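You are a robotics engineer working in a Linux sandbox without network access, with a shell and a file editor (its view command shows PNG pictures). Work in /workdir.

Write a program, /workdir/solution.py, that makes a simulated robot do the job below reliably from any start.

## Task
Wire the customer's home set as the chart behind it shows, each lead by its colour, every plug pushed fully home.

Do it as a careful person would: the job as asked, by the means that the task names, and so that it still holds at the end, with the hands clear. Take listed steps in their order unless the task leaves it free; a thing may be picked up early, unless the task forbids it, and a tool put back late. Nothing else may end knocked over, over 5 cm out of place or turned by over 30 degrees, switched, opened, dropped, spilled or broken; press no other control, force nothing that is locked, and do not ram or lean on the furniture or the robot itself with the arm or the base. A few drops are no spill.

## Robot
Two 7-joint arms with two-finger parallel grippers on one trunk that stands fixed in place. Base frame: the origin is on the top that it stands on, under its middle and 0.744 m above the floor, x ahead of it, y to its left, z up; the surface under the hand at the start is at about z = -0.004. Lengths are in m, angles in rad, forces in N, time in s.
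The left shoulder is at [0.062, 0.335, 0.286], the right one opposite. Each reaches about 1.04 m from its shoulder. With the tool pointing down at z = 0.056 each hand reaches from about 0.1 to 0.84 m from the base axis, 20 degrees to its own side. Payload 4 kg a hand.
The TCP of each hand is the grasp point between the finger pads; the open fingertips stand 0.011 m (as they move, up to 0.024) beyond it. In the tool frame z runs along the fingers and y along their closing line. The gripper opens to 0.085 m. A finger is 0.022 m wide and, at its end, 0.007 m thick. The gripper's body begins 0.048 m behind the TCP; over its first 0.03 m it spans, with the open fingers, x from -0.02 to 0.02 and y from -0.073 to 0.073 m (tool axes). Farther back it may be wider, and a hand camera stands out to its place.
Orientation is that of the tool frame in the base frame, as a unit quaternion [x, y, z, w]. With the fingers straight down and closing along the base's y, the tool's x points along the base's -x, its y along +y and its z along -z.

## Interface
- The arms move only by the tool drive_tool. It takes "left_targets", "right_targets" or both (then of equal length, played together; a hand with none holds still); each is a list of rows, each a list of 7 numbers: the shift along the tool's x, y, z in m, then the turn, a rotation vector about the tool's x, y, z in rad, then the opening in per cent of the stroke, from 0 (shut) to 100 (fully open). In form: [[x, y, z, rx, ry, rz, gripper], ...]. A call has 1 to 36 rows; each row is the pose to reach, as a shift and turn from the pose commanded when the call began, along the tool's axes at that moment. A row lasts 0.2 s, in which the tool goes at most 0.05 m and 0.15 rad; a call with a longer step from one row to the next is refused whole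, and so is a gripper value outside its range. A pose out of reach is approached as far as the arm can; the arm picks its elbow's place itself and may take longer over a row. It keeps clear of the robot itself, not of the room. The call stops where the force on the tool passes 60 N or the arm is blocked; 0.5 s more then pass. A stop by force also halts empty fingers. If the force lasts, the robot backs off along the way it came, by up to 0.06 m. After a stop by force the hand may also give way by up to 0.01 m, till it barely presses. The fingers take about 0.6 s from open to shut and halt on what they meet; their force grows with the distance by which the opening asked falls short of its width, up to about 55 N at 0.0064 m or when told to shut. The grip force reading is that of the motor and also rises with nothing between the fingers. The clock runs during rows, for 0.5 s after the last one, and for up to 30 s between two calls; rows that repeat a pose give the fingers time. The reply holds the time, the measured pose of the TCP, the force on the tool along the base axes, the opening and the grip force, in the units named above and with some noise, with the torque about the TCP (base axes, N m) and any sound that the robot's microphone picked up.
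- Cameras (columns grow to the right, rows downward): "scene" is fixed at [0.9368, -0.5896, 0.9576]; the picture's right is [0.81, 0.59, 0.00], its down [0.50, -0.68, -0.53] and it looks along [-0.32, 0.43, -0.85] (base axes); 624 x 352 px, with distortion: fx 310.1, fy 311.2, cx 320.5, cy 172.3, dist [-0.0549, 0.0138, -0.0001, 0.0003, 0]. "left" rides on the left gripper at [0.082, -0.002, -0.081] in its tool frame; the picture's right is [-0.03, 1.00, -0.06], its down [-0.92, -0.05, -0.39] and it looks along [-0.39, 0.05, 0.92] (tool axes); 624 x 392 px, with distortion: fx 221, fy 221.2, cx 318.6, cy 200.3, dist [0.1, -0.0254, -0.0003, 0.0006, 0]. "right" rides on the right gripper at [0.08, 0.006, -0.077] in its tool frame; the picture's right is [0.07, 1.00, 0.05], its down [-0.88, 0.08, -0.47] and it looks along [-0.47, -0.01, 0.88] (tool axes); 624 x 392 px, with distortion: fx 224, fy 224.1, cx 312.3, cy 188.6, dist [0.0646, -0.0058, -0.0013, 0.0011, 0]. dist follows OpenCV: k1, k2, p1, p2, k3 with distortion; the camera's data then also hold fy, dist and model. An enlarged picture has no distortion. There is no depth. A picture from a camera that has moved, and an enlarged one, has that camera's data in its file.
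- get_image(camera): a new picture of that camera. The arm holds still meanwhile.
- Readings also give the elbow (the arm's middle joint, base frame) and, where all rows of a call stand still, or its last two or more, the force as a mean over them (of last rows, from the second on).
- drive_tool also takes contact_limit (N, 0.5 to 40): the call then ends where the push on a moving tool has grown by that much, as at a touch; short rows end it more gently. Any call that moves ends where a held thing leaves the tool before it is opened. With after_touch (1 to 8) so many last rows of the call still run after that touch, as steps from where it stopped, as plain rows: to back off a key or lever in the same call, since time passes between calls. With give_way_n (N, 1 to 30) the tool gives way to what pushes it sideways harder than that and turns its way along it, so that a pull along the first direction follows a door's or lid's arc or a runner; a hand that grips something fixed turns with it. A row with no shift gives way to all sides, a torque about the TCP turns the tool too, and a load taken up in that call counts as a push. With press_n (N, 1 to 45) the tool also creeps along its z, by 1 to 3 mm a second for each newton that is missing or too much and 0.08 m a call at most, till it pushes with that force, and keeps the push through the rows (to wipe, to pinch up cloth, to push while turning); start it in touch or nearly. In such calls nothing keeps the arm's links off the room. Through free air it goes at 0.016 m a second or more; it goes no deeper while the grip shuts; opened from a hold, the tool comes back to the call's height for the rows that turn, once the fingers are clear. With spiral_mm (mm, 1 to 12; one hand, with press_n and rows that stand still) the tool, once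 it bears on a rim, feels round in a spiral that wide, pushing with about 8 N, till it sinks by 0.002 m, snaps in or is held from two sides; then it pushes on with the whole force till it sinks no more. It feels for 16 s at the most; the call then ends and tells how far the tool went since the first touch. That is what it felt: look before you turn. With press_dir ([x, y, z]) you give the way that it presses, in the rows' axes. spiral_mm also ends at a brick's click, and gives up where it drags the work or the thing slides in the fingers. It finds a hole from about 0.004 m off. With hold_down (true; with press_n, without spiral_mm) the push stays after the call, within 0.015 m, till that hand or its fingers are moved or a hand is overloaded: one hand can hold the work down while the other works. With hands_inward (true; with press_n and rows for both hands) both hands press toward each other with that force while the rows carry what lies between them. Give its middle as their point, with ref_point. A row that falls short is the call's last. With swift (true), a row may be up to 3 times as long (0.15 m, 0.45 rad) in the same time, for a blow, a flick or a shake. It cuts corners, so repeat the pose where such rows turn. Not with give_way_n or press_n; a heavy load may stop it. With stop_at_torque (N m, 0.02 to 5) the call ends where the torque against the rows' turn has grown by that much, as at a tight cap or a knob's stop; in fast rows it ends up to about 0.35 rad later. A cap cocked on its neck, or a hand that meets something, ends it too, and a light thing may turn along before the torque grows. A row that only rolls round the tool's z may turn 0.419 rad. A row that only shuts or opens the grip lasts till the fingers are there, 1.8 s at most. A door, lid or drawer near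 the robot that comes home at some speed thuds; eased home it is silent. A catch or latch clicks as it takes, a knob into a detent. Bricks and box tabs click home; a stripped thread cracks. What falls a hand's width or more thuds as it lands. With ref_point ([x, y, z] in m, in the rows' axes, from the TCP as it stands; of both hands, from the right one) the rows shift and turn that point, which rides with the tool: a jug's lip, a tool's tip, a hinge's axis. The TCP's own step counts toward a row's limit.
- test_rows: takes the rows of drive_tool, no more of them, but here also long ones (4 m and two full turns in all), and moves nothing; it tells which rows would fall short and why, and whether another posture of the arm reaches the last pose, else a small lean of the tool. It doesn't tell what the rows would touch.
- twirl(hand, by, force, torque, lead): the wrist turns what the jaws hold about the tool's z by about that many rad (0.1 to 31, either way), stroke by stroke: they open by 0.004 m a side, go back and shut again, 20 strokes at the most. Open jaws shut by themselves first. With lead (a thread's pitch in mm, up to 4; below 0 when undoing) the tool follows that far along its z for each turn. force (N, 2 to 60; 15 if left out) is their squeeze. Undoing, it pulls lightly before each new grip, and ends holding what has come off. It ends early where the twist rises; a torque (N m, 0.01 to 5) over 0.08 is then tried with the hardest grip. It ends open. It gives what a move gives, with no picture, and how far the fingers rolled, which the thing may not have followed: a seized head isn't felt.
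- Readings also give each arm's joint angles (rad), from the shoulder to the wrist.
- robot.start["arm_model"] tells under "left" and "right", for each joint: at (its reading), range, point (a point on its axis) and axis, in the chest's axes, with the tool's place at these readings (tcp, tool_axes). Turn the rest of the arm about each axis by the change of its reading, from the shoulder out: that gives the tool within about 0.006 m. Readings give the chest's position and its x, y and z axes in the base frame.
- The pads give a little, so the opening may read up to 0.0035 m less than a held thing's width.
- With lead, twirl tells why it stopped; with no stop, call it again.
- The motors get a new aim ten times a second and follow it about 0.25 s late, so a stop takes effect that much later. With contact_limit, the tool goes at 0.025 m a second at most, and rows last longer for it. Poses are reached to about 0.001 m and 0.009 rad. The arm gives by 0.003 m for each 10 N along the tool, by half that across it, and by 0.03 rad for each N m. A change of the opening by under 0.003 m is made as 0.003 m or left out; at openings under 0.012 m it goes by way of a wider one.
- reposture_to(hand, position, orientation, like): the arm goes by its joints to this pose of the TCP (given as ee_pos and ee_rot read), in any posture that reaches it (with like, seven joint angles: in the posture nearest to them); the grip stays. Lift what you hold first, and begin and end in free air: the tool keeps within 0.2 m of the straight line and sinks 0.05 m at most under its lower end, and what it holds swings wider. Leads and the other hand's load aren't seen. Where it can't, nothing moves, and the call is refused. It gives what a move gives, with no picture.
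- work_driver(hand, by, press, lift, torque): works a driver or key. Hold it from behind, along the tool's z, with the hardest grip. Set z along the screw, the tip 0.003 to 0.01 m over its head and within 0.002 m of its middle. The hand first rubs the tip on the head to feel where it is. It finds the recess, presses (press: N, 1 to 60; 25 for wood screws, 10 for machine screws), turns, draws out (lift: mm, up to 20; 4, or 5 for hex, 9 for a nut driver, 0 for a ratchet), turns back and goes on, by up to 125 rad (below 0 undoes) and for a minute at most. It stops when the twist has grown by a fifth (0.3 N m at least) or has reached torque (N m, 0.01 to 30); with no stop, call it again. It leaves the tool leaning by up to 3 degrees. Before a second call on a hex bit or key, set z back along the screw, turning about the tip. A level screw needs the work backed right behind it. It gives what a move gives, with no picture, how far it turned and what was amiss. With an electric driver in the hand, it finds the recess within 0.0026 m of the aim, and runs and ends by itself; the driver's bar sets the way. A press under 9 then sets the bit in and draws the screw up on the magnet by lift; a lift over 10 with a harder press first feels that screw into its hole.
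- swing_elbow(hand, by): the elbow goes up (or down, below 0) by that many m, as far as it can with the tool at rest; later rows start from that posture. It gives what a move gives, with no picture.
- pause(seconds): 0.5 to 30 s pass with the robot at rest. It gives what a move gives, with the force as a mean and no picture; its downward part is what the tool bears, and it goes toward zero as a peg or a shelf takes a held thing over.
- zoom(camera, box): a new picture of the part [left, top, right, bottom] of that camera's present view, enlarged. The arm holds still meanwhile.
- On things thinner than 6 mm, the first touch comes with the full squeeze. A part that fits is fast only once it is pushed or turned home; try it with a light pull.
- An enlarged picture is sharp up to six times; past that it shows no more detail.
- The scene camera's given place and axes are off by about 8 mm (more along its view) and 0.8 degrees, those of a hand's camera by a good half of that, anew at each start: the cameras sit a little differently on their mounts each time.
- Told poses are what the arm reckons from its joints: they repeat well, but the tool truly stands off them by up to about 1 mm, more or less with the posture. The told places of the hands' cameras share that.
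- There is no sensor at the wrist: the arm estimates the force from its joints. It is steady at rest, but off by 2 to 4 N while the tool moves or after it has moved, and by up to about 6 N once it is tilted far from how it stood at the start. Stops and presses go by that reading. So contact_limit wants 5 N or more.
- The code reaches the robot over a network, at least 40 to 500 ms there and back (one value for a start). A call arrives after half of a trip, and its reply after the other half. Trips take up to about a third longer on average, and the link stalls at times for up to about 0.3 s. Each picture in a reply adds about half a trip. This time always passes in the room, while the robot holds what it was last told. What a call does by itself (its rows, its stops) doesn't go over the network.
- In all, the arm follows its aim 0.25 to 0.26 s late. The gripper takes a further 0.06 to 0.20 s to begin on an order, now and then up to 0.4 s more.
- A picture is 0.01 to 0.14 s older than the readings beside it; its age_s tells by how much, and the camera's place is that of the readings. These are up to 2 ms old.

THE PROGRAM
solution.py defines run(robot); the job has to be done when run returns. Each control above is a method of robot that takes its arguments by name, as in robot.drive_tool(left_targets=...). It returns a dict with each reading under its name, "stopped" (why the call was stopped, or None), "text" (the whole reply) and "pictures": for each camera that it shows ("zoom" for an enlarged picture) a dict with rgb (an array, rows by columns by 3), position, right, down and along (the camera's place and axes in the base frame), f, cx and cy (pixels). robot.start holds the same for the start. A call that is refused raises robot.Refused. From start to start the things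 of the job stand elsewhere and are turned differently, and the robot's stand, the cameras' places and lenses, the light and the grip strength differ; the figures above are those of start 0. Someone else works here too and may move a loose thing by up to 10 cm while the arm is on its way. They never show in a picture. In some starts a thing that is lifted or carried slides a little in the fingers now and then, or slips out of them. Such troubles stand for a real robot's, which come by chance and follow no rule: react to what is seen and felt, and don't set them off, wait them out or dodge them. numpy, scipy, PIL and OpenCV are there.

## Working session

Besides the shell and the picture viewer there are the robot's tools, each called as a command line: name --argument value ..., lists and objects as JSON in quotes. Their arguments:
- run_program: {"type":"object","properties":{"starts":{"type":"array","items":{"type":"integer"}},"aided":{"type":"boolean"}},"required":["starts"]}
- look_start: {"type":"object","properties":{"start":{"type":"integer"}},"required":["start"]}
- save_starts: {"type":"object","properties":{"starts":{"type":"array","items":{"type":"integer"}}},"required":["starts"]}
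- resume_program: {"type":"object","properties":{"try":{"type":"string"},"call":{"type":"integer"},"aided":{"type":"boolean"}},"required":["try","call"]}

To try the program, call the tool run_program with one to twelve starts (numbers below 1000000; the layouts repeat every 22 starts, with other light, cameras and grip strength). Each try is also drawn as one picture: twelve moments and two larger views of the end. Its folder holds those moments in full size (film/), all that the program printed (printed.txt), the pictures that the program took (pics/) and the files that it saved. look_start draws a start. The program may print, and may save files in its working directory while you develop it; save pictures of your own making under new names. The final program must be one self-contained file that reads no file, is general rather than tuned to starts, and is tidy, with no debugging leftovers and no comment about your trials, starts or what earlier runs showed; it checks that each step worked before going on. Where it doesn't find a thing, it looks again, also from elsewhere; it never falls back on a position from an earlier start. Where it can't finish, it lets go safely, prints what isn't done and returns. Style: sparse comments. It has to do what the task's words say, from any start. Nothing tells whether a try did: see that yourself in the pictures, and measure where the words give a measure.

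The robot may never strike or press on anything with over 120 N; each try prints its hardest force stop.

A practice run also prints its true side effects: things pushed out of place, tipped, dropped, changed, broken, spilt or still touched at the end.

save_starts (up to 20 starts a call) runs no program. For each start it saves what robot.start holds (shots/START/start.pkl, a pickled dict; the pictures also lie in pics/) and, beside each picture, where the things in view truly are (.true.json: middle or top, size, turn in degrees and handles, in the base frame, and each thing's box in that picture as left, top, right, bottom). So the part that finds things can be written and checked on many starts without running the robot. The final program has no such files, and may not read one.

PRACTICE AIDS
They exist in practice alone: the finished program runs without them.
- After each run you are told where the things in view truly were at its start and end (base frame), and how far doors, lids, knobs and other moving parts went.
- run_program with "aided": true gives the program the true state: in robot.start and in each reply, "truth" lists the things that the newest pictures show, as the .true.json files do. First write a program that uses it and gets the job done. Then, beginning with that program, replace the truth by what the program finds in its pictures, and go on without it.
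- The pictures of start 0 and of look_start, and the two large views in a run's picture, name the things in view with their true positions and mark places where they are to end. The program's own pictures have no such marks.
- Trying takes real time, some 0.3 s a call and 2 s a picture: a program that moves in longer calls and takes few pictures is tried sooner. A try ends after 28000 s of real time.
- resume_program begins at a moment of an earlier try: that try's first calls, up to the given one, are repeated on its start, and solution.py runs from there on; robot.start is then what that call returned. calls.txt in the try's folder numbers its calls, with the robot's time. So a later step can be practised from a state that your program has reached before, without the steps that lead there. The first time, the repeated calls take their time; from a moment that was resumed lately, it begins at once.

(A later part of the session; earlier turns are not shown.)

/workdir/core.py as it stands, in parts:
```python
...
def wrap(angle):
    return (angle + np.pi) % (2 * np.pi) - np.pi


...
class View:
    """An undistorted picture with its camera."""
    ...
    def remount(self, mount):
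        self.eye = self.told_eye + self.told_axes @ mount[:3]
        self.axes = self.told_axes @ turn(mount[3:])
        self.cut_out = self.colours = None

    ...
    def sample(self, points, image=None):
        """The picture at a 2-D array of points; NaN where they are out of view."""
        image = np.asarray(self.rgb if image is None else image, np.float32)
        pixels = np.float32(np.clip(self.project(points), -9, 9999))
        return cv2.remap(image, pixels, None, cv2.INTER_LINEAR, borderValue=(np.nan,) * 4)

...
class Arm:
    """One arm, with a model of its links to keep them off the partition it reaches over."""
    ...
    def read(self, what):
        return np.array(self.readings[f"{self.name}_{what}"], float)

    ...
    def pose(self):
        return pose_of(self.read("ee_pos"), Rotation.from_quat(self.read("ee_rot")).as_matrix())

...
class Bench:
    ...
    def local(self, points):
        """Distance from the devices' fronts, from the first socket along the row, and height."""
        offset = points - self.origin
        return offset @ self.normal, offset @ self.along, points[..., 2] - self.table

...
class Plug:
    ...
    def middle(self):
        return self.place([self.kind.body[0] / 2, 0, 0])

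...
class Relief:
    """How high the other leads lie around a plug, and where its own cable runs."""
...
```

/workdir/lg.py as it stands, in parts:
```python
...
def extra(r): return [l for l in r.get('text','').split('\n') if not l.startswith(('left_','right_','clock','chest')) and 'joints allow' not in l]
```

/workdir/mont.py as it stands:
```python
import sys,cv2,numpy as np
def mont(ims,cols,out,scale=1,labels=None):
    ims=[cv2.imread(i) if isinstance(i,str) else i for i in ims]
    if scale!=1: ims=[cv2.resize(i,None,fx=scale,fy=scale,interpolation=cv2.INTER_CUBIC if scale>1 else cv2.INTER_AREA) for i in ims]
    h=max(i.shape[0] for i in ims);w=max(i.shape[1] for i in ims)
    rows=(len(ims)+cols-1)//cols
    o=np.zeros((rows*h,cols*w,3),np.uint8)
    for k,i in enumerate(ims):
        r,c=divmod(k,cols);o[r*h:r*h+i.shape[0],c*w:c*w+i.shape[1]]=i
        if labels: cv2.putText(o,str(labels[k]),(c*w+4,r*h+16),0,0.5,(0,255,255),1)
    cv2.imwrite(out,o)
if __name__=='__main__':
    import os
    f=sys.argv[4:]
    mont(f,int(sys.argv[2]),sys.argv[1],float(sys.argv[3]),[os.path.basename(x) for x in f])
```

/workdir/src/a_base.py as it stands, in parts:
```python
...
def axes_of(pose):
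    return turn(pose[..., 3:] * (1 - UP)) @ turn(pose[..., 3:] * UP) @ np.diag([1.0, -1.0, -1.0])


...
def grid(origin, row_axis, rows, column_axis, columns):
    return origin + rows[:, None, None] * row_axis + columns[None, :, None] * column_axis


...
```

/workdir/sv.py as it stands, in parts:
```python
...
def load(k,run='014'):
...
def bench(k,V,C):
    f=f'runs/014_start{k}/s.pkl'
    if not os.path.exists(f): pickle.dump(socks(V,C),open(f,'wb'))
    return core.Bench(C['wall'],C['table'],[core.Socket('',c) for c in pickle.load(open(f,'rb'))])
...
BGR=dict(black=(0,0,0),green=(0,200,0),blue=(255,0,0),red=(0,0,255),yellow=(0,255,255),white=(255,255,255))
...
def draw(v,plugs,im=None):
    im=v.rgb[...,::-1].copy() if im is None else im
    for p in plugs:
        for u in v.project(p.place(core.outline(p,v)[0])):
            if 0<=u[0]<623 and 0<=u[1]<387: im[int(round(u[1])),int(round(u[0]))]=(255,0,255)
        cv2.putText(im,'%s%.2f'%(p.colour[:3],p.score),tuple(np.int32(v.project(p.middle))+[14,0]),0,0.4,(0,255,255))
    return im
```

run_program --starts '[12,14,16,17]' --aided true

```text
start 12: the program ran to its end; ended at 100 s after 77 calls; force stops 1, the hardest at 62 N; side effects: none; picture: runs/016_start12/film.png
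truly, at the start (base frame, m): green lead middle [0.79, -0.54, -0.003]; green plug middle [0.687, -0.474, 0.001], turned 50.0 degrees; green plug middle [0.733, -0.452, 0.001], turned 45.0 degrees; black lead middle [0.65, -0.742, -0.003]; black plug middle [0.538, -0.742, 0.0], turned 61.0 degrees; black plug middle [0.577, -0.627, 0.0], turned 43.0 degrees; red lead middle [0.807, -0.241, -0.003]; red plug middle [0.698, -0.299, 0.001], turned 103.0 degrees; red plug middle [0.706, -0.242, 0.001], turned 116.0 degrees; yellow lead middle [0.858, -0.131, -0.003]; yellow plug middle [0.791, -0.123, 0.001], turned 53.0 degrees; yellow plug middle [0.739, -0.044, 0.001], turned 61.0 degrees; blue lead middle [0.724, -0.405, -0.003]; blue plug middle [0.609, -0.434, 0.001], turned 65.0 degrees; blue plug middle [0.632, -0.383, 0.001], turned 65.0 degrees; white lead middle [0.857, -0.021, -0.003]
truly, at the end (base frame, m): green lead middle [0.79, -0.54, -0.003]; green plug middle [0.687, -0.474, 0.001], turned 50.0 degrees; green plug middle [0.733, -0.452, 0.001], turned 45.0 degrees; black lead middle [0.65, -0.742, -0.003]; black plug middle [0.538, -0.742, 0.0], turned 61.0 degrees; black plug middle [0.577, -0.627, 0.0], turned 43.0 degrees; red lead middle [0.807, -0.241, -0.003]; red plug middle [0.698, -0.299, 0.001], turned 103.0 degrees; red plug middle [0.706, -0.242, 0.001], turned 116.0 degrees; yellow lead middle [0.858, -0.131, -0.003]; yellow plug middle [0.791, -0.123, 0.001], turned 53.0 degrees; yellow plug middle [0.739, -0.044, 0.001], turned 61.0 degrees; blue lead middle [0.724, -0.405, -0.003]; blue plug middle [0.609, -0.434, 0.001], turned 65.0 degrees; blue plug middle [0.632, -0.383, 0.001], turned 65.0 degrees; white lead middle [0.857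, -0.021, -0.003]
CRASH Trouble('the right arm was stopped: stopped in row 5 (right hand): the force on the tool passed its limit at 62 N (the readings are from after the stop); the commanded pose is now the measured one') [('run', 1313), ('wire', 1289), ('map_sockets', 1019), ('travel', 370)]

start 14: the program ran to its end; ended at 834 s after 549 calls; force stops 0; side effects: none; picture: runs/016_start14/film.png
truly, at the start (base frame, m): green lead middle [0.776, -0.153, -0.003]; green plug middle [0.712, -0.239, 0.0], turned 126.0 degrees; green plug middle [0.655, -0.176, 0.0], turned 102.0 degrees; black lead middle [0.854, -0.427, -0.003]; black plug middle [0.762, -0.411, 0.0], turned 73.0 degrees; black plug middle [0.74, -0.392, 0.0], turned 77.0 degrees; red lead middle [0.782, 0.021, -0.003]; red plug middle [0.646, -0.004, 0.0], turned 86.0 degrees; red plug middle [0.706, 0.076, 0.0], turned 104.0 degrees; yellow lead middle [0.754, 0.117, -0.001]; yellow plug middle [0.638, 0.139, 0.0], turned 74.0 degrees; yellow plug middle [0.666, 0.166, 0.0], turned 74.0 degrees; blue lead middle [0.735, -0.016, -0.001]; blue plug middle [0.706, -0.133, 0.0], turned 167.0 degrees; blue plug middle [0.674, -0.094, 0.001], turned 163.0 degrees; white lead middle [0.789, 0.42, -0.003]
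truly, at the end (base frame, m): green lead middle [0.754, -0.316, 0.005]; green plug middle [0.66, -0.414, 0.026], turned 94.0 degrees; green plug middle [0.66, -0.19, 0.0], turned 40.0 degrees; black lead middle [0.825, -0.329, -0.002]; black plug middle [0.707, -0.34, 0.0], turned -78.0 degrees; black plug middle [0.735, -0.371, 0.0], turned -87.0 degrees; red lead middle [0.782, 0.021, -0.003]; red plug middle [0.646, -0.004, 0.0], turned 86.0 degrees; red plug middle [0.706, 0.076, 0.0], turned 104.0 degrees; yellow lead middle [0.724, 0.074, 0.01]; yellow plug middle [0.632, -0.039, 0.026], turned 95.0 degrees; yellow plug middle [0.616, 0.172, 0.026], turned 94.0 degrees; blue lead middle [0.735, -0.016, -0.001]; blue plug middle [0.706, -0.133, 0.0], turned 167.0 degrees; blue plug middle [0.674, -0.094, 0.001], turned 163.0 degrees; white lead middle [0.702, 0.282, 0.011]
CRASH Trouble('the right arm cannot get there over the partition') [('run', 1313), ('wire', 1294), ('survey', 1055), ('make_way', 995), ('travel', 365)]

start 16: the program ran to its end; ended at 1322 s after 802 calls; force stops 0; side effects: none; picture: runs/016_start16/film.png
truly, at the start (base frame, m): green lead middle [0.855, -0.338, -0.004]; green plug middle [0.726, -0.284, 0.0], turned 81.0 degrees; green plug middle [0.805, -0.287, 0.0], turned 62.0 degrees; black lead middle [0.796, -0.426, -0.004]; black plug middle [0.698, -0.501, 0.0], turned 117.0 degrees; black plug middle [0.683, -0.412, 0.0], turned 107.0 degrees; red lead middle [0.815, -0.019, -0.004]; red plug middle [0.685, -0.092, 0.0], turned 89.0 degrees; red plug middle [0.741, 0.014, 0.0], turned 97.0 degrees; yellow lead middle [0.864, 0.162, -0.004]; yellow plug middle [0.796, 0.101, 0.0],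 turned 101.0 degrees; yellow plug middle [0.726, 0.173, 0.0], turned 86.0 degrees; blue lead middle [0.814, -0.087, -0.002]; blue plug middle [0.78, -0.151, 0.0], turned 107.0 degrees; blue plug middle [0.709, -0.174, 0.0], turned 139.0 degrees; white lead middle [0.764, 0.249, -0.004]
truly, at the end (base frame, m): green lead middle [0.757, -0.38, 0.015]; green plug middle [0.667, -0.292, 0.027], turned 93.0 degrees; green plug middle [0.683, -0.463, 0.027], turned 96.0 degrees; black lead middle [0.753, -0.324, 0.02]; black plug middle [0.68, -0.368, 0.028], turned 98.0 degrees; black plug middle [0.665, -0.251, 0.027], turned -86.0 degrees; red lead middle [0.785, -0.112, 0.002]; red plug middle [0.66, -0.21, 0.027], turned 95.0 degrees; red plug middle [0.721, 0.012, 0.0], turned 42.0 degrees; yellow lead middle [0.773, 0.165, 0.005]; yellow plug middle [0.784, 0.058, 0.0], turned 156.0 degrees; yellow plug middle [0.634, 0.121, 0.027], turned 95.0 degrees; blue lead middle [0.756, -0.016, 0.007]; blue plug middle [0.695, 0.065, 0.002], turned 45.0 degrees; blue plug middle [0.647, -0.042, 0.027], turned 95.0 degrees; white lead middle [0.738, 0.231, 0.009]
open: ['red', 'yellow', 'blue', 'white']

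start 17: the program ran to its end; ended at 729 s after 447 calls; force stops 0; side effects: none; picture: runs/016_start17/film.png
truly, at the start (base frame, m): green lead middle [0.819, -0.306, -0.004]; green plug middle [0.688, -0.351, 0.0], turned 102.0 degrees; green plug middle [0.736, -0.24, 0.0], turned 80.0 degrees; black lead middle [0.885, -0.496, -0.004]; black plug middle [0.756, -0.531, -0.001], turned 94.0 degrees; black plug middle [0.797, -0.453, -0.001], turned 84.0 degrees; red lead middle [0.861, -0.019, -0.001]; red plug middle [0.759, -0.087, 0.0], turned 105.0 degrees; red plug middle [0.746, 0.008, 0.0], turned 99.0 degrees; yellow lead middle [0.767, 0.005, -0.004]; yellow plug middle [0.654, -0.004, 0.0], turned 80.0 degrees; yellow plug middle [0.663, 0.051, 0.0], turned 80.0 degrees; blue lead middle [0.9, -0.103, -0.002]; blue plug middle [0.816, -0.172, 0.0], turned 107.0 degrees; blue plug middle [0.793, -0.128, 0.0], turned 96.0 degrees; white lead middle [0.816, 0.179, -0.004]
truly, at the end (base frame, m): green lead middle [0.771, -0.397, 0.01]; green plug middle [0.676, -0.494, 0.026], turned 96.0 degrees; green plug middle [0.658, -0.321, 0.026], turned 96.0 degrees; black lead middle [0.804, -0.408, -0.003]; black plug middle [0.693, -0.4, 0.0], turned 79.0 degrees; black plug middle [0.705, -0.416, -0.001], turned 99.0 degrees; red lead middle [0.824, -0.066, 0.001]; red plug middle [0.753, -0.089, 0.0], turned 97.0 degrees; red plug middle [0.72, -0.145, 0.002], turned 131.0 degrees; yellow lead middle [0.741, 0.065, 0.003]; yellow plug middle [0.652, -0.002, 0.0], turned 102.0 degrees; yellow plug middle [0.617, 0.09, 0.026], turned 96.0 degrees; blue lead middle [0.83, -0.068, 0.001]; blue plug middle [0.708, -0.063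, 0.0], turned 83.0 degrees; blue plug middle [0.763, -0.123, 0.0], turned 109.0 degrees; white lead middle [0.726, 0.209, 0.002]
CRASH Trouble('the right arm cannot get there over the partition') [('run', 1313), ('wire', 1294), ('survey', 1055), ('make_way', 995), ('travel', 365)]
```

```bash
cd /workdir; cat > rv.py <<'E'
# run viewer: load(dir) -> R with .views (each has .n, .truth), .notes, .bench ; attempts
import core,lg,numpy as np,sys,warnings,cv2
from core import *
from sv import seg,draw,BGR
from mont import mont
warnings.simplefilter('ignore'); np.set_printoptions(precision=3,suppress=True,linewidth=220); core.note=lambda *a,**k:None
def obj(v):
    if isinstance(v,list): return [obj(x) for x in v]
    if isinstance(v,dict):
        d={k:obj(x) for k,x in v.items() if k!='__c'}
        if '__c' not in v: return d
        c=getattr(core,v['__c']); o=c.__new__(c); o.__dict__.update(d); return o
    return v
class Run:
    def __init__(s,name):
        s.name=name; s.L=lg.read('runs/'+name); s.ev=[]; st=s.L[0][2]; s.views=[]; s.bench=None
        for n,kw,r in s.L:
            if n=='note':
                r=obj(r); r['n']=st.get('n'); r['st']=st; s.ev.append((kw,r))
                if kw=='mapped': s.bench=r['bench']; s.wall=r['wall']; s.mounts=r['mounts']; s.map=r
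            elif n=='zoom' and 'refused' not in r:
                h=kw['camera']; v=View(r['pictures']['zoom'],np.zeros(6),Arm(None,h,st).pose,st[h+'_grip_width']); v.arm=h; v.truth=r.get('truth'); v.n=r['n']; v.st=st
                s.views.append(v); s.ev.append(('view',v))
            elif 'refused' not in r: st=r; s.ev.append(('call',dict(r,kw=kw,name=n)))
        if s.bench:
            for v in s.views: v.remount(s.mounts[v.arm])
        s.att=[]; cur=None; pend=[]
        for w,r in s.ev:
            if w=='survey':
                cur={'survey':r,'over':pend[-4:],'views':[],'push':[],'calls':[],'ev':[]}
                if s.att: s.att[-1]['views']=s.att[-1]['views'][:-4]
                s.att.append(cur)
            elif w=='view':
                pend.append(r)
                if cur: cur['views'].append(r)
            elif cur and w=='call': cur['calls'].append(r)
            elif cur and w=='push': cur['push'].append(r)
            elif cur: cur[w]=r; r['view']=pend[-1]
            if cur: cur['ev'].append((w,r))
    def loc(s,p): return '(%d,%d|%d°)'%(*(1000*np.array(s.bench.local(p.middle)[:2])),np.degrees(wrap(p.heading-s.bench.heading)))
    def line(s,i):
        a=s.att[i]; mm=lambda v:','.join('%.1f'%x for x in np.atleast_1d(1000*v))
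        t='%d n%d'%(i,a['survey']['n'])+(' miss%d'%a['survey']['missing'] if a['survey']['missing'] else '')
        if 'attempt' in a: r=a['attempt']; t+=' %s %s%s s%.2f>%d%s'%(r['arm'][0],r['plug'].colour,s.loc(r['plug']),r['plug'].score,r['socket'],'' if r['free'] else '!')
        if 'inspected' in a: p=a['inspected']['plug']; t+=' i%.2f z%s'%(p.score,mm(s.bench.local(p.middle)[2]))
        if 'grasp' in a: g=a['grasp']['grasp']; t+=' %s c%.1f t%.2f'%('SQ' if g.square else 'st%d'%(g.width*1000)+s.loc(a['grasp']['goal']),g.cost,np.hypot(*g.pose[3:5]))
        if 'hover' in a: t+=' h%.2f'%a['hover']['score']
        if 'touch' in a: t+=' touch'+mm(a['touch']['short'])
        if 'grip' in a: t+=' w'+mm(a['grip']['width'])
        for w,r in a['ev']:
            if w=='inhand': t+=' ih%.2f[%s]'%(r['score'],mm(r['off']))
        if a['push']: P=a['push']; t+=' P '+' '.join('%s/%d%s'%(mm(r['gap']),r['force'],'*'*r['snapped']) for r in (P if len(P)<5 else P[:1]+P[-3:]))
        if 'back' in a: t+=' back'+mm(a['back']['gap'])
        if 'seated' in a: t+=' seat%.2f[%s]'%(a['seated']['score'],mm(a['seated']['off']))
        if any('leant' in c['text'] for c in a['calls']): t+=' LEANT'
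        if 'trouble' in a: t+=' !! '+a['trouble']['why'][:90]
        return t
def calls(R,a,b):
    for w,r in R.ev:
        if w=='call' and a<=r['n']<=b:
            h=r['kw'].get('hand') or ('left' if 'left_targets' in r['kw'] else 'right'); A=Arm(None,h,r)
            print(r['n'],r['name'][:5],h[0],r['clock'],np.round(A.pose,4),r[h+'_force'],r[h+'_grip_width'],np.round(r[h+'_joint angles'],1),str(lg.extra(r))[:110])
if __name__=='__main__':
    for n in sys.argv[1:]:
        R=Run(n); print('==',n,'cpu',[round(r['cpu']) for w,r in R.ev if w not in('view','call')][-1:])
        for i in range(len(R.att)): print(R.line(i))
E
python3 rv.py 016_start14 016_start16 016_start17; python3 -c "
from rv import *
R=Run('016_start12'); calls(R,70,77)
R=Run('016_start17'); calls(R,444,447)"
```

```text
== 016_start14 cpu [86]
0 n142 l yellow(62,578|-19°) s0.84>9 i0.86 z7.2 SQ c0.0 t0.09 h0.95 w14.1 P 7.2/1 4.2/23 -0.1/20* -0.2/25* seat0.86[-0.6,0.5,-0.0]
1 n179 l white(137,747|44°) s0.87>10 i0.81 z7.8 st20(62,657|0°) c2.0 t0.29 h0.82 w0.0 !! the fingers closed to 0.0000 m
2 n204 l white(107,757|-131°) s0.73>10 i0.62 z8.1 st20(61,659|-133°) c1.1 t0.16 h0.62 w19.5
3 n233 l white(96,673|40°) s0.85>11 i0.82 z6.6 SQ c1.3 t0.16 h0.78 w19.5 P 7.4/2 -7.2/33 -6.8/3 -7.0/2 back18.0 !! it did not go home
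4 n283 l white(61,661|59°) s0.94>10 i0.80 z7.0 SQ c0.0 t0.09 h0.77 w19.5 P 8.2/0 8.1/6 8.0/13 8.1/19 back18.2 !! it did not go home
5 n319 l white(43,690|-24°) s0.85>11 i0.84 z7.0 SQ c0.0 t0.09 h0.88 w19.5 P 6.8/1 4.3/15 0.8/17* 0.8/21* seat0.72[0.6,0.2,0.0]
6 n359 l white(36,647|40°) s0.95>10 i0.84 z5.3 st20(82,633|0°) c1.3 t0.09 h0.92 w19.9
7 n388 l white(85,624|51°) s0.95>10 i0.80 z7.1 SQ c0.0 t0.16 h0.77 w19.5 P 6.5/0 4.3/18 0.3/19* -0.1/22* seat0.61[-0.2,0.6,0.0]
8 n428 l yellow(30,553|-14°) s0.87>6 i0.88 z9.0 SQ c0.1 t0.21 h0.98 w14.1 P 6.8/1 3.3/14 1.4/18* 0.8/21* seat0.93[-0.4,0.1,-0.0]
9 n467 r black(112,-4|-20°) s0.79>1 i0.67 z6.9 st4(63,70|0°) c2.2 t0.55 h0.56 w2.3
10 n498 r green(77,172|31°) s0.96>0 i0.91 z8.9 SQ c0.0 t0.09 h1.02 w14.1 P 5.0/8 2.0/10 0.3/12* -0.2/15* seat0.94[-0.2,-0.0,-0.0]
11 n534 r green(28,223|-54°) s0.92>2 i0.87 z6.7 st4(43,147|0°) c2.0 t0.16 h0.02 !! it has moved
== 016_start16 cpu [142]
0 n86 r green(151,166|-32°) s0.88>0 i0.87 z6.5 st14(83,30|0°) c1.2 t0.45 h0.93 w14.7
1 n113 r blue(138,305|12°) s0.81>8 i0.81 z4.9 st14(44,455|0°) c1.1 t0.35 h0.93 w14.7
2 n142 r green(77,173|-22°) s0.87>2 i0.89 z6.1 SQ c0.0 t0.09 h0.96 w14.7 P 6.0/1 4.7/17 0.4/18* 0.3/22* seat0.88[0.1,0.4,0.0]
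3 n179 r green(80,46|51°) s0.94>0 i0.96 z6.8 SQ c0.2 t0.21 h0.94 w14.7 P 7.2/-2 -9.2/41 -9.3/44 -9.3/44 back-6.9 seat0.87[3.0,-0.1,0.0]
4 n229 l black(223,960|154°) s0.87>3 !! it is not where it seemed to be
5 n244 l yellow(108,631|-8°) s0.84>9 i0.90 z6.1 SQ c0.1 t0.21 h1.01 w14.7 P 4.7/8 0.4/7* -0.3/10* seat0.83[-0.6,0.5,0.0]
6 n280 r red(48,371|-2°) s0.96>4 i0.98 z6.0 SQ c0.0 t0.09 h1.03 w14.7 P 4.0/8 1.6/10 -1.4/12* -1.5/17* seat0.96[-1.0,-0.0,0.0]
7 n315 l red(89,470|-49°) s0.93>5 i0.90 z7.1 st14(43,455|0°) c1.1 t0.35 h1.00 w0.0 LEANT !! the fingers closed to 0.0000 m
8 n338 l white(53,660|3°) s0.93>10 i0.92 z5.5 SQ c0.0 t0.09 h0.87 w20.6 P 8.0/2 4.6/16 -0.1/15* -0.1/18* seat0.94[0.5,-0.1,0.0]
9 n375 l white(36,760|-32°) s0.97>11 i0.93 z5.4 SQ c0.1 t0.00 h0.92 w20.6 P 6.7/1 3.7/13 3.7/20 3.6/28 back3.7 !! it did not go home
10 n424 r blue(69,228|44°) s0.86>7 i0.90 z7.7 SQ c0.0 t0.16 h0.95 w14.7 P 4.5/2 1.2/10 -0.3/13* -0.3/16* seat0.84[-0.8,-0.2,0.0]
11 n459 l yellow(145,524|58°) s0.93>6 i0.84 z6.0 st14(64,374|0°) c4.1 t0.44 h0.88 w0.0 !! the fingers closed to 0.0000 m
12 n483 l yellow(153,517|62°) s0.91>6 i0.82 z6.4 st14(62,374|31°) c5.1 t0.44 h0.95 w0.0 !! the fingers closed to 0.0000 m
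13 n507 r black(26,-38|22°) s0.89>1 i0.94 z4.3 SQ c0.5 t0.09 h0.98 w11.5 P 4.7/8 1.2/20 1.0/28 0.8/28 back1.6 seat1.00[3.3,0.2,0.0]
14 n556 r black(20,54|19°) s0.73>3 i0.75 z5.7 SQ c0.4 t0.00 h0.78 w11.5 P 5.4/8 2.3/22 2.0/27 1.9/25 back3.1 !! it did not go home
15 n608 r black(6,230|1°) s1.01>3 !! it is not where it seemed to be
16 n624 l yellow(155,515|61°) s0.83>6 i0.84 z5.5 st14(62,372|30°) c5.7 t0.44 h0.95 w0.0 !! the fingers closed to 0.0000 m
17 n647 r black(4,211|0°) s0.97>3 i0.90 z31.6 SQ c0.0 t0.09 h1.00 w11.5 P 6.7/1 6.4/21 6.4/25 6.4/26 back17.9 !! it did not go home
18 n698 r black(57,231|-97°) s0.54>3 i0.57 z5.5 SQ c0.1 t0.00 h0.54 w11.5 P 5.9/-2 4.4/15 -0.1/14* -0.2/18* seat0.89[-1.2,-0.1,0.0]
19 n736 l white(6,733|0°) s0.59>11 !! it is not where it seemed to be
20 n751 l blue(62,479|-71°) s0.82>8 i0.84 z10.7 st14(43,525|0°) c1.5 t0.21 h0.88 w15.7 LEANT
21 n780 l blue(40,526|-44°) s0.84>8 i0.86 z9.1 st14(83,541|0°) c1.2 t0.21 h0.98 w14.7
== 016_start17 cpu [76]
0 n91 r black(87,-44|0°) s0.99>1 i0.88 z6.0 SQ c0.4 t0.26 h0.87 w11.6 P 6.1/0 -4.0/2 -4.1/10 -6.3/7 back16.5 !! it did not go home
1 n140 l white(112,675|17°) s0.81>11 i0.79 z5.6 SQ c0.4 t0.26 h0.81 w20.0 P 7.9/0 -5.9/33 -12.7/33* -12.7/33* seat0.75[1.0,-0.1,0.0]
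2 n185 l white(103,591|25°) s0.89>10 i0.81 z5.5 st20(62,636|0°) c1.1 t0.35 h0.86 w20.4
3 n212 l white(62,637|0°) s0.87>10 i0.84 z5.9 SQ c0.0 t0.09 h0.82 w20.4 P 9.0/0 9.0/7 7.8/11 7.4/17 back19.2 !! it did not go home
4 n250 r blue(185,305|11°) s0.83>7 i0.82 z6.9 st14(83,425|0°) c1.3 t0.55 h0.87 w14.4
5 n280 r red(133,491|1°) s0.96>5 i0.95 z7.5 st14(83,341|0°) c1.2 t0.45 h1.05 w14.4
6 n308 l white(31,637|0°) s0.92>10 i0.90 z5.7 SQ c0.0 t0.09 h0.95 w20.0 P 9.1/0 9.0/6 8.8/13 7.4/16 back18.1 !! it did not go home
7 n343 l yellow(55,543|-15°) s0.87>9 i0.89 z5.4 SQ c0.0 t0.16 h0.95 w14.4 P 4.2/8 3.0/13 -1.1/12* -1.1/17* seat0.76[-1.0,0.3,0.0]
8 n379 r green(39,141|6°) s0.86>0 i0.82 z7.4 SQ c0.0 t0.09 h0.88 w14.4 P 5.2/0 4.3/11 0.6/12* 0.0/16* seat0.87[-0.5,-0.1,-0.0]
9 n414 r green(89,242|-62°) s0.82>2 i0.82 z7.5 SQ c0.1 t0.21 h0.87 w14.4 P 5.6/7 4.5/12 0.3/13* -0.2/18* seat0.88[-0.8,0.1,-0.0]
70 repos r 92.7 [ 0.729 -0.045  0.111 -0.053 -0.297 -0.191] [0.7, -0.4, -0.8] 0.0853 [ 0.6  1.   0.3  0.9 -0.1  1.  -0.6] []
71 drive r 93.9 [ 0.738  0.011  0.11  -0.077 -0.415 -0.186] [1.7, -0.4, -1.2] 0.0853 [ 0.7  1.1  0.4  0.9 -0.1  0.9 -0.7] []
73 repos r 95.6 [ 0.738  0.011  0.11  -0.077 -0.415 -0.186] [1.8, -1.0, -1.2] 0.0853 [ 0.7  1.1  0.2  0.9  0.1  0.9 -0.8] []
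74 repos r 97.0 [ 0.738  0.011  0.11  -0.077 -0.415 -0.186] [1.1, -0.9, -0.7] 0.0853 [ 0.6  1.1  0.   0.9  0.3  1.  -0.9] []
75 drive r 98.4 [ 0.704  0.074  0.11  -0.077 -0.415 -0.186] [0.5, -0.7, 0.2] 0.0853 [ 0.7  1.1  0.   0.8  0.3  1.  -1. ] []
77 drive r 100.1 [ 0.657  0.11   0.109 -0.059 -0.279 -0.192] [-2.9, 2.8, -1.0] 0.0853 [ 0.7  1.1 -0.   0.6  0.3  1.2 -1. ] ['the right upper arm leant on something, up to 38 N', 'stops so far: 1, the hardest at 62 N', 'stopped in row
444 repos r 724.9 [ 0.724 -0.19   0.243  0.01  -0.046  0.1  ] [-0.3, -0.9, 0.1] 0.0853 [ 0.3  1.   0.3  0.5 -0.3  1.6 -0. ] ['stops so far: 1']
445 repos r 726.7 [ 0.725 -0.19   0.242  0.008 -0.046  0.102] [-0.4, -0.5, 0.1] 0.0853 [ 0.4  1.   0.7  0.5 -0.6  1.7  0.1] ['stops so far: 1']
446 drive r 729.1 [ 0.747 -0.427  0.244  0.011 -0.052  0.098] [-0.1, -2.3, -1.0] 0.0853 [-0.1  1.1  0.7  0.3 -0.6  1.8  0.3] ['stops so far: 1']
```

View /workdir/runs/016_start12/film.png

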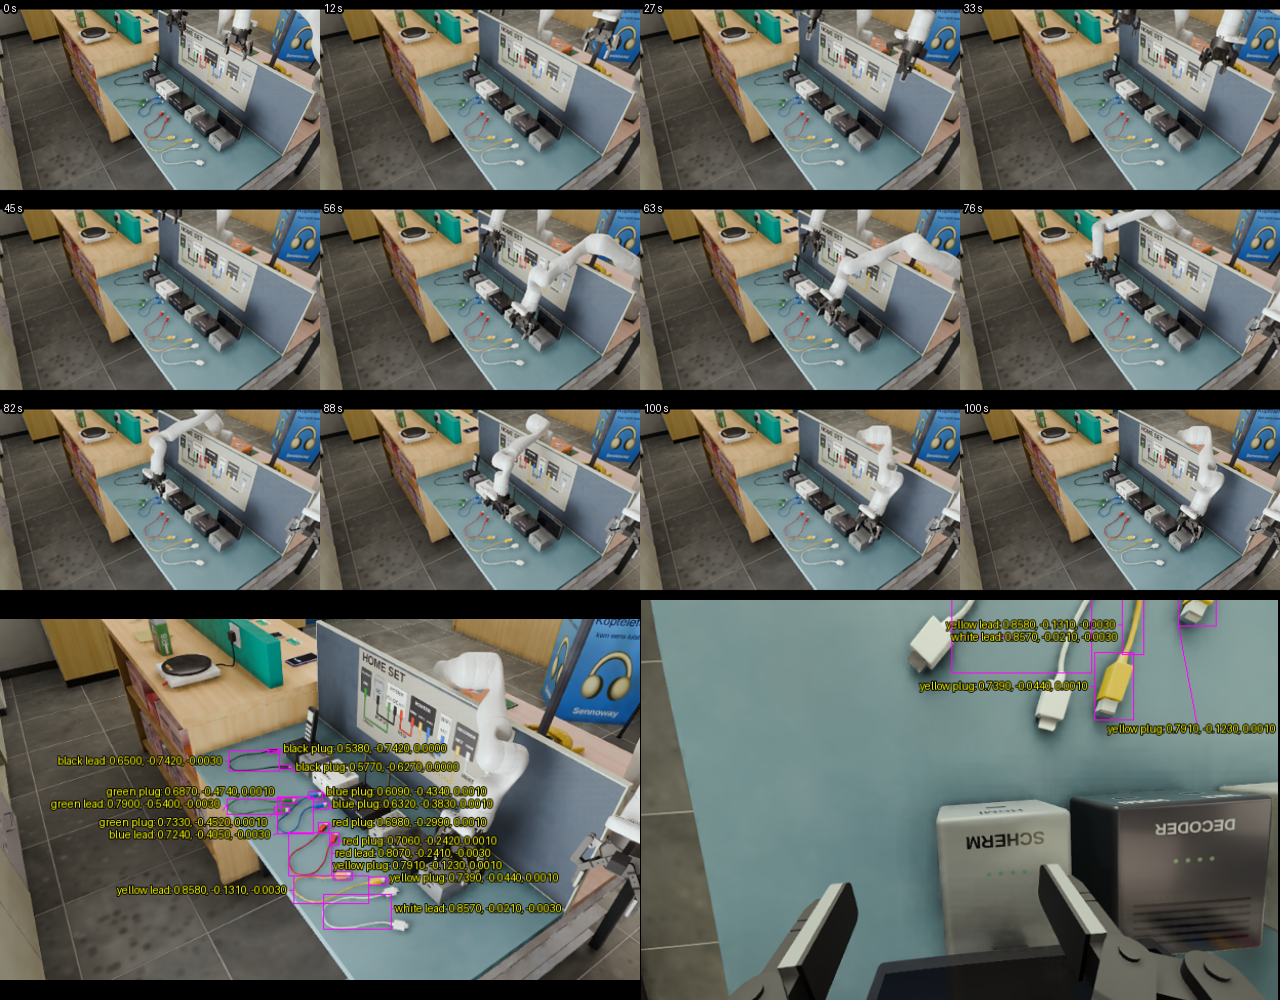

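```bash
cd /workdir && cat > av.py <<'E'
# av.py run:att ... -> v/a.png, one row per attempt: inspect, plan+fingers, hover, held, before, last
from rv import *
def row(R,i):
    a=R.att[i]; V=a['views']; print(R.name,R.line(i)); ims=[]
    p=a['inspected']['plug'] if 'inspected' in a else a['attempt']['plug']
    ims.append(draw(V[0],[p]))
    if 'grasp' in a:
        g=a['grasp']['grasp']; r=Relief(R.bench,p,V[:3],a['inspected']['others'])
        sp=np.arange(-0.09,0.09,0.0005); plan=grid(np.r_[p.middle[:2],R.bench.table+0.005],np.eye(3)[1],sp,np.eye(3)[0],sp)
        im=np.uint8(np.nan_to_num(V[2].sample(plan)))[...,::-1].copy(); h=cv2.applyColorMap(np.uint8(np.clip(r.heights/0.024,0,1)*255),cv2.COLORMAP_JET)
        for o in(im,h):
            for s in(-1,1):
                c=g.pose[:3]+np.array([[x,s*(g.opening/2+y),0.0242] for x,y in((-.011,0),(.011,0),(.011,.007),(-.011,.007))])@axes_of(g.pose).T
                cv2.polylines(o,[np.int32((c[:,:2]-r.corner)/0.0005)],1,(255,0,255))
        f=lambda o:cv2.resize(o.transpose(1,0,2)[::-1,::-1][40:280,84:276],(312,388))
        ims.append(np.hstack([f(im),f(h)]))
    for v in V[3:][:4]:
        q=[]
        if v is a.get('hover',{}).get('view'): q=[p]
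        if v is a.get('held',{}).get('view'): q=[a['held']['plug']]
        if v is a.get('before',{}).get('view'): q=[a['before']['plug']]
        q=[r['plug'] for w,r in a['ev'] if w=='inhand' and r['view'] is v] or q
        ims.append(draw(v,q))
    return (ims+[ims[0]*0]*6)[:6]
if __name__=='__main__':
    RR={}; ims=[]
    for x in sys.argv[1:]:
        n,k,i=x.split(':'); n=n+'_start'+k; R=RR[n]=RR.get(n) or Run(n)
        for j in i.split(','): ims+=row(R,int(j))
    mont(ims,6,'v/a.png',0.53)
E
python3 av.py 016:14:1,3,4,10,11 016:16:3,7,11 >/dev/null
```

```text
(no output)
```

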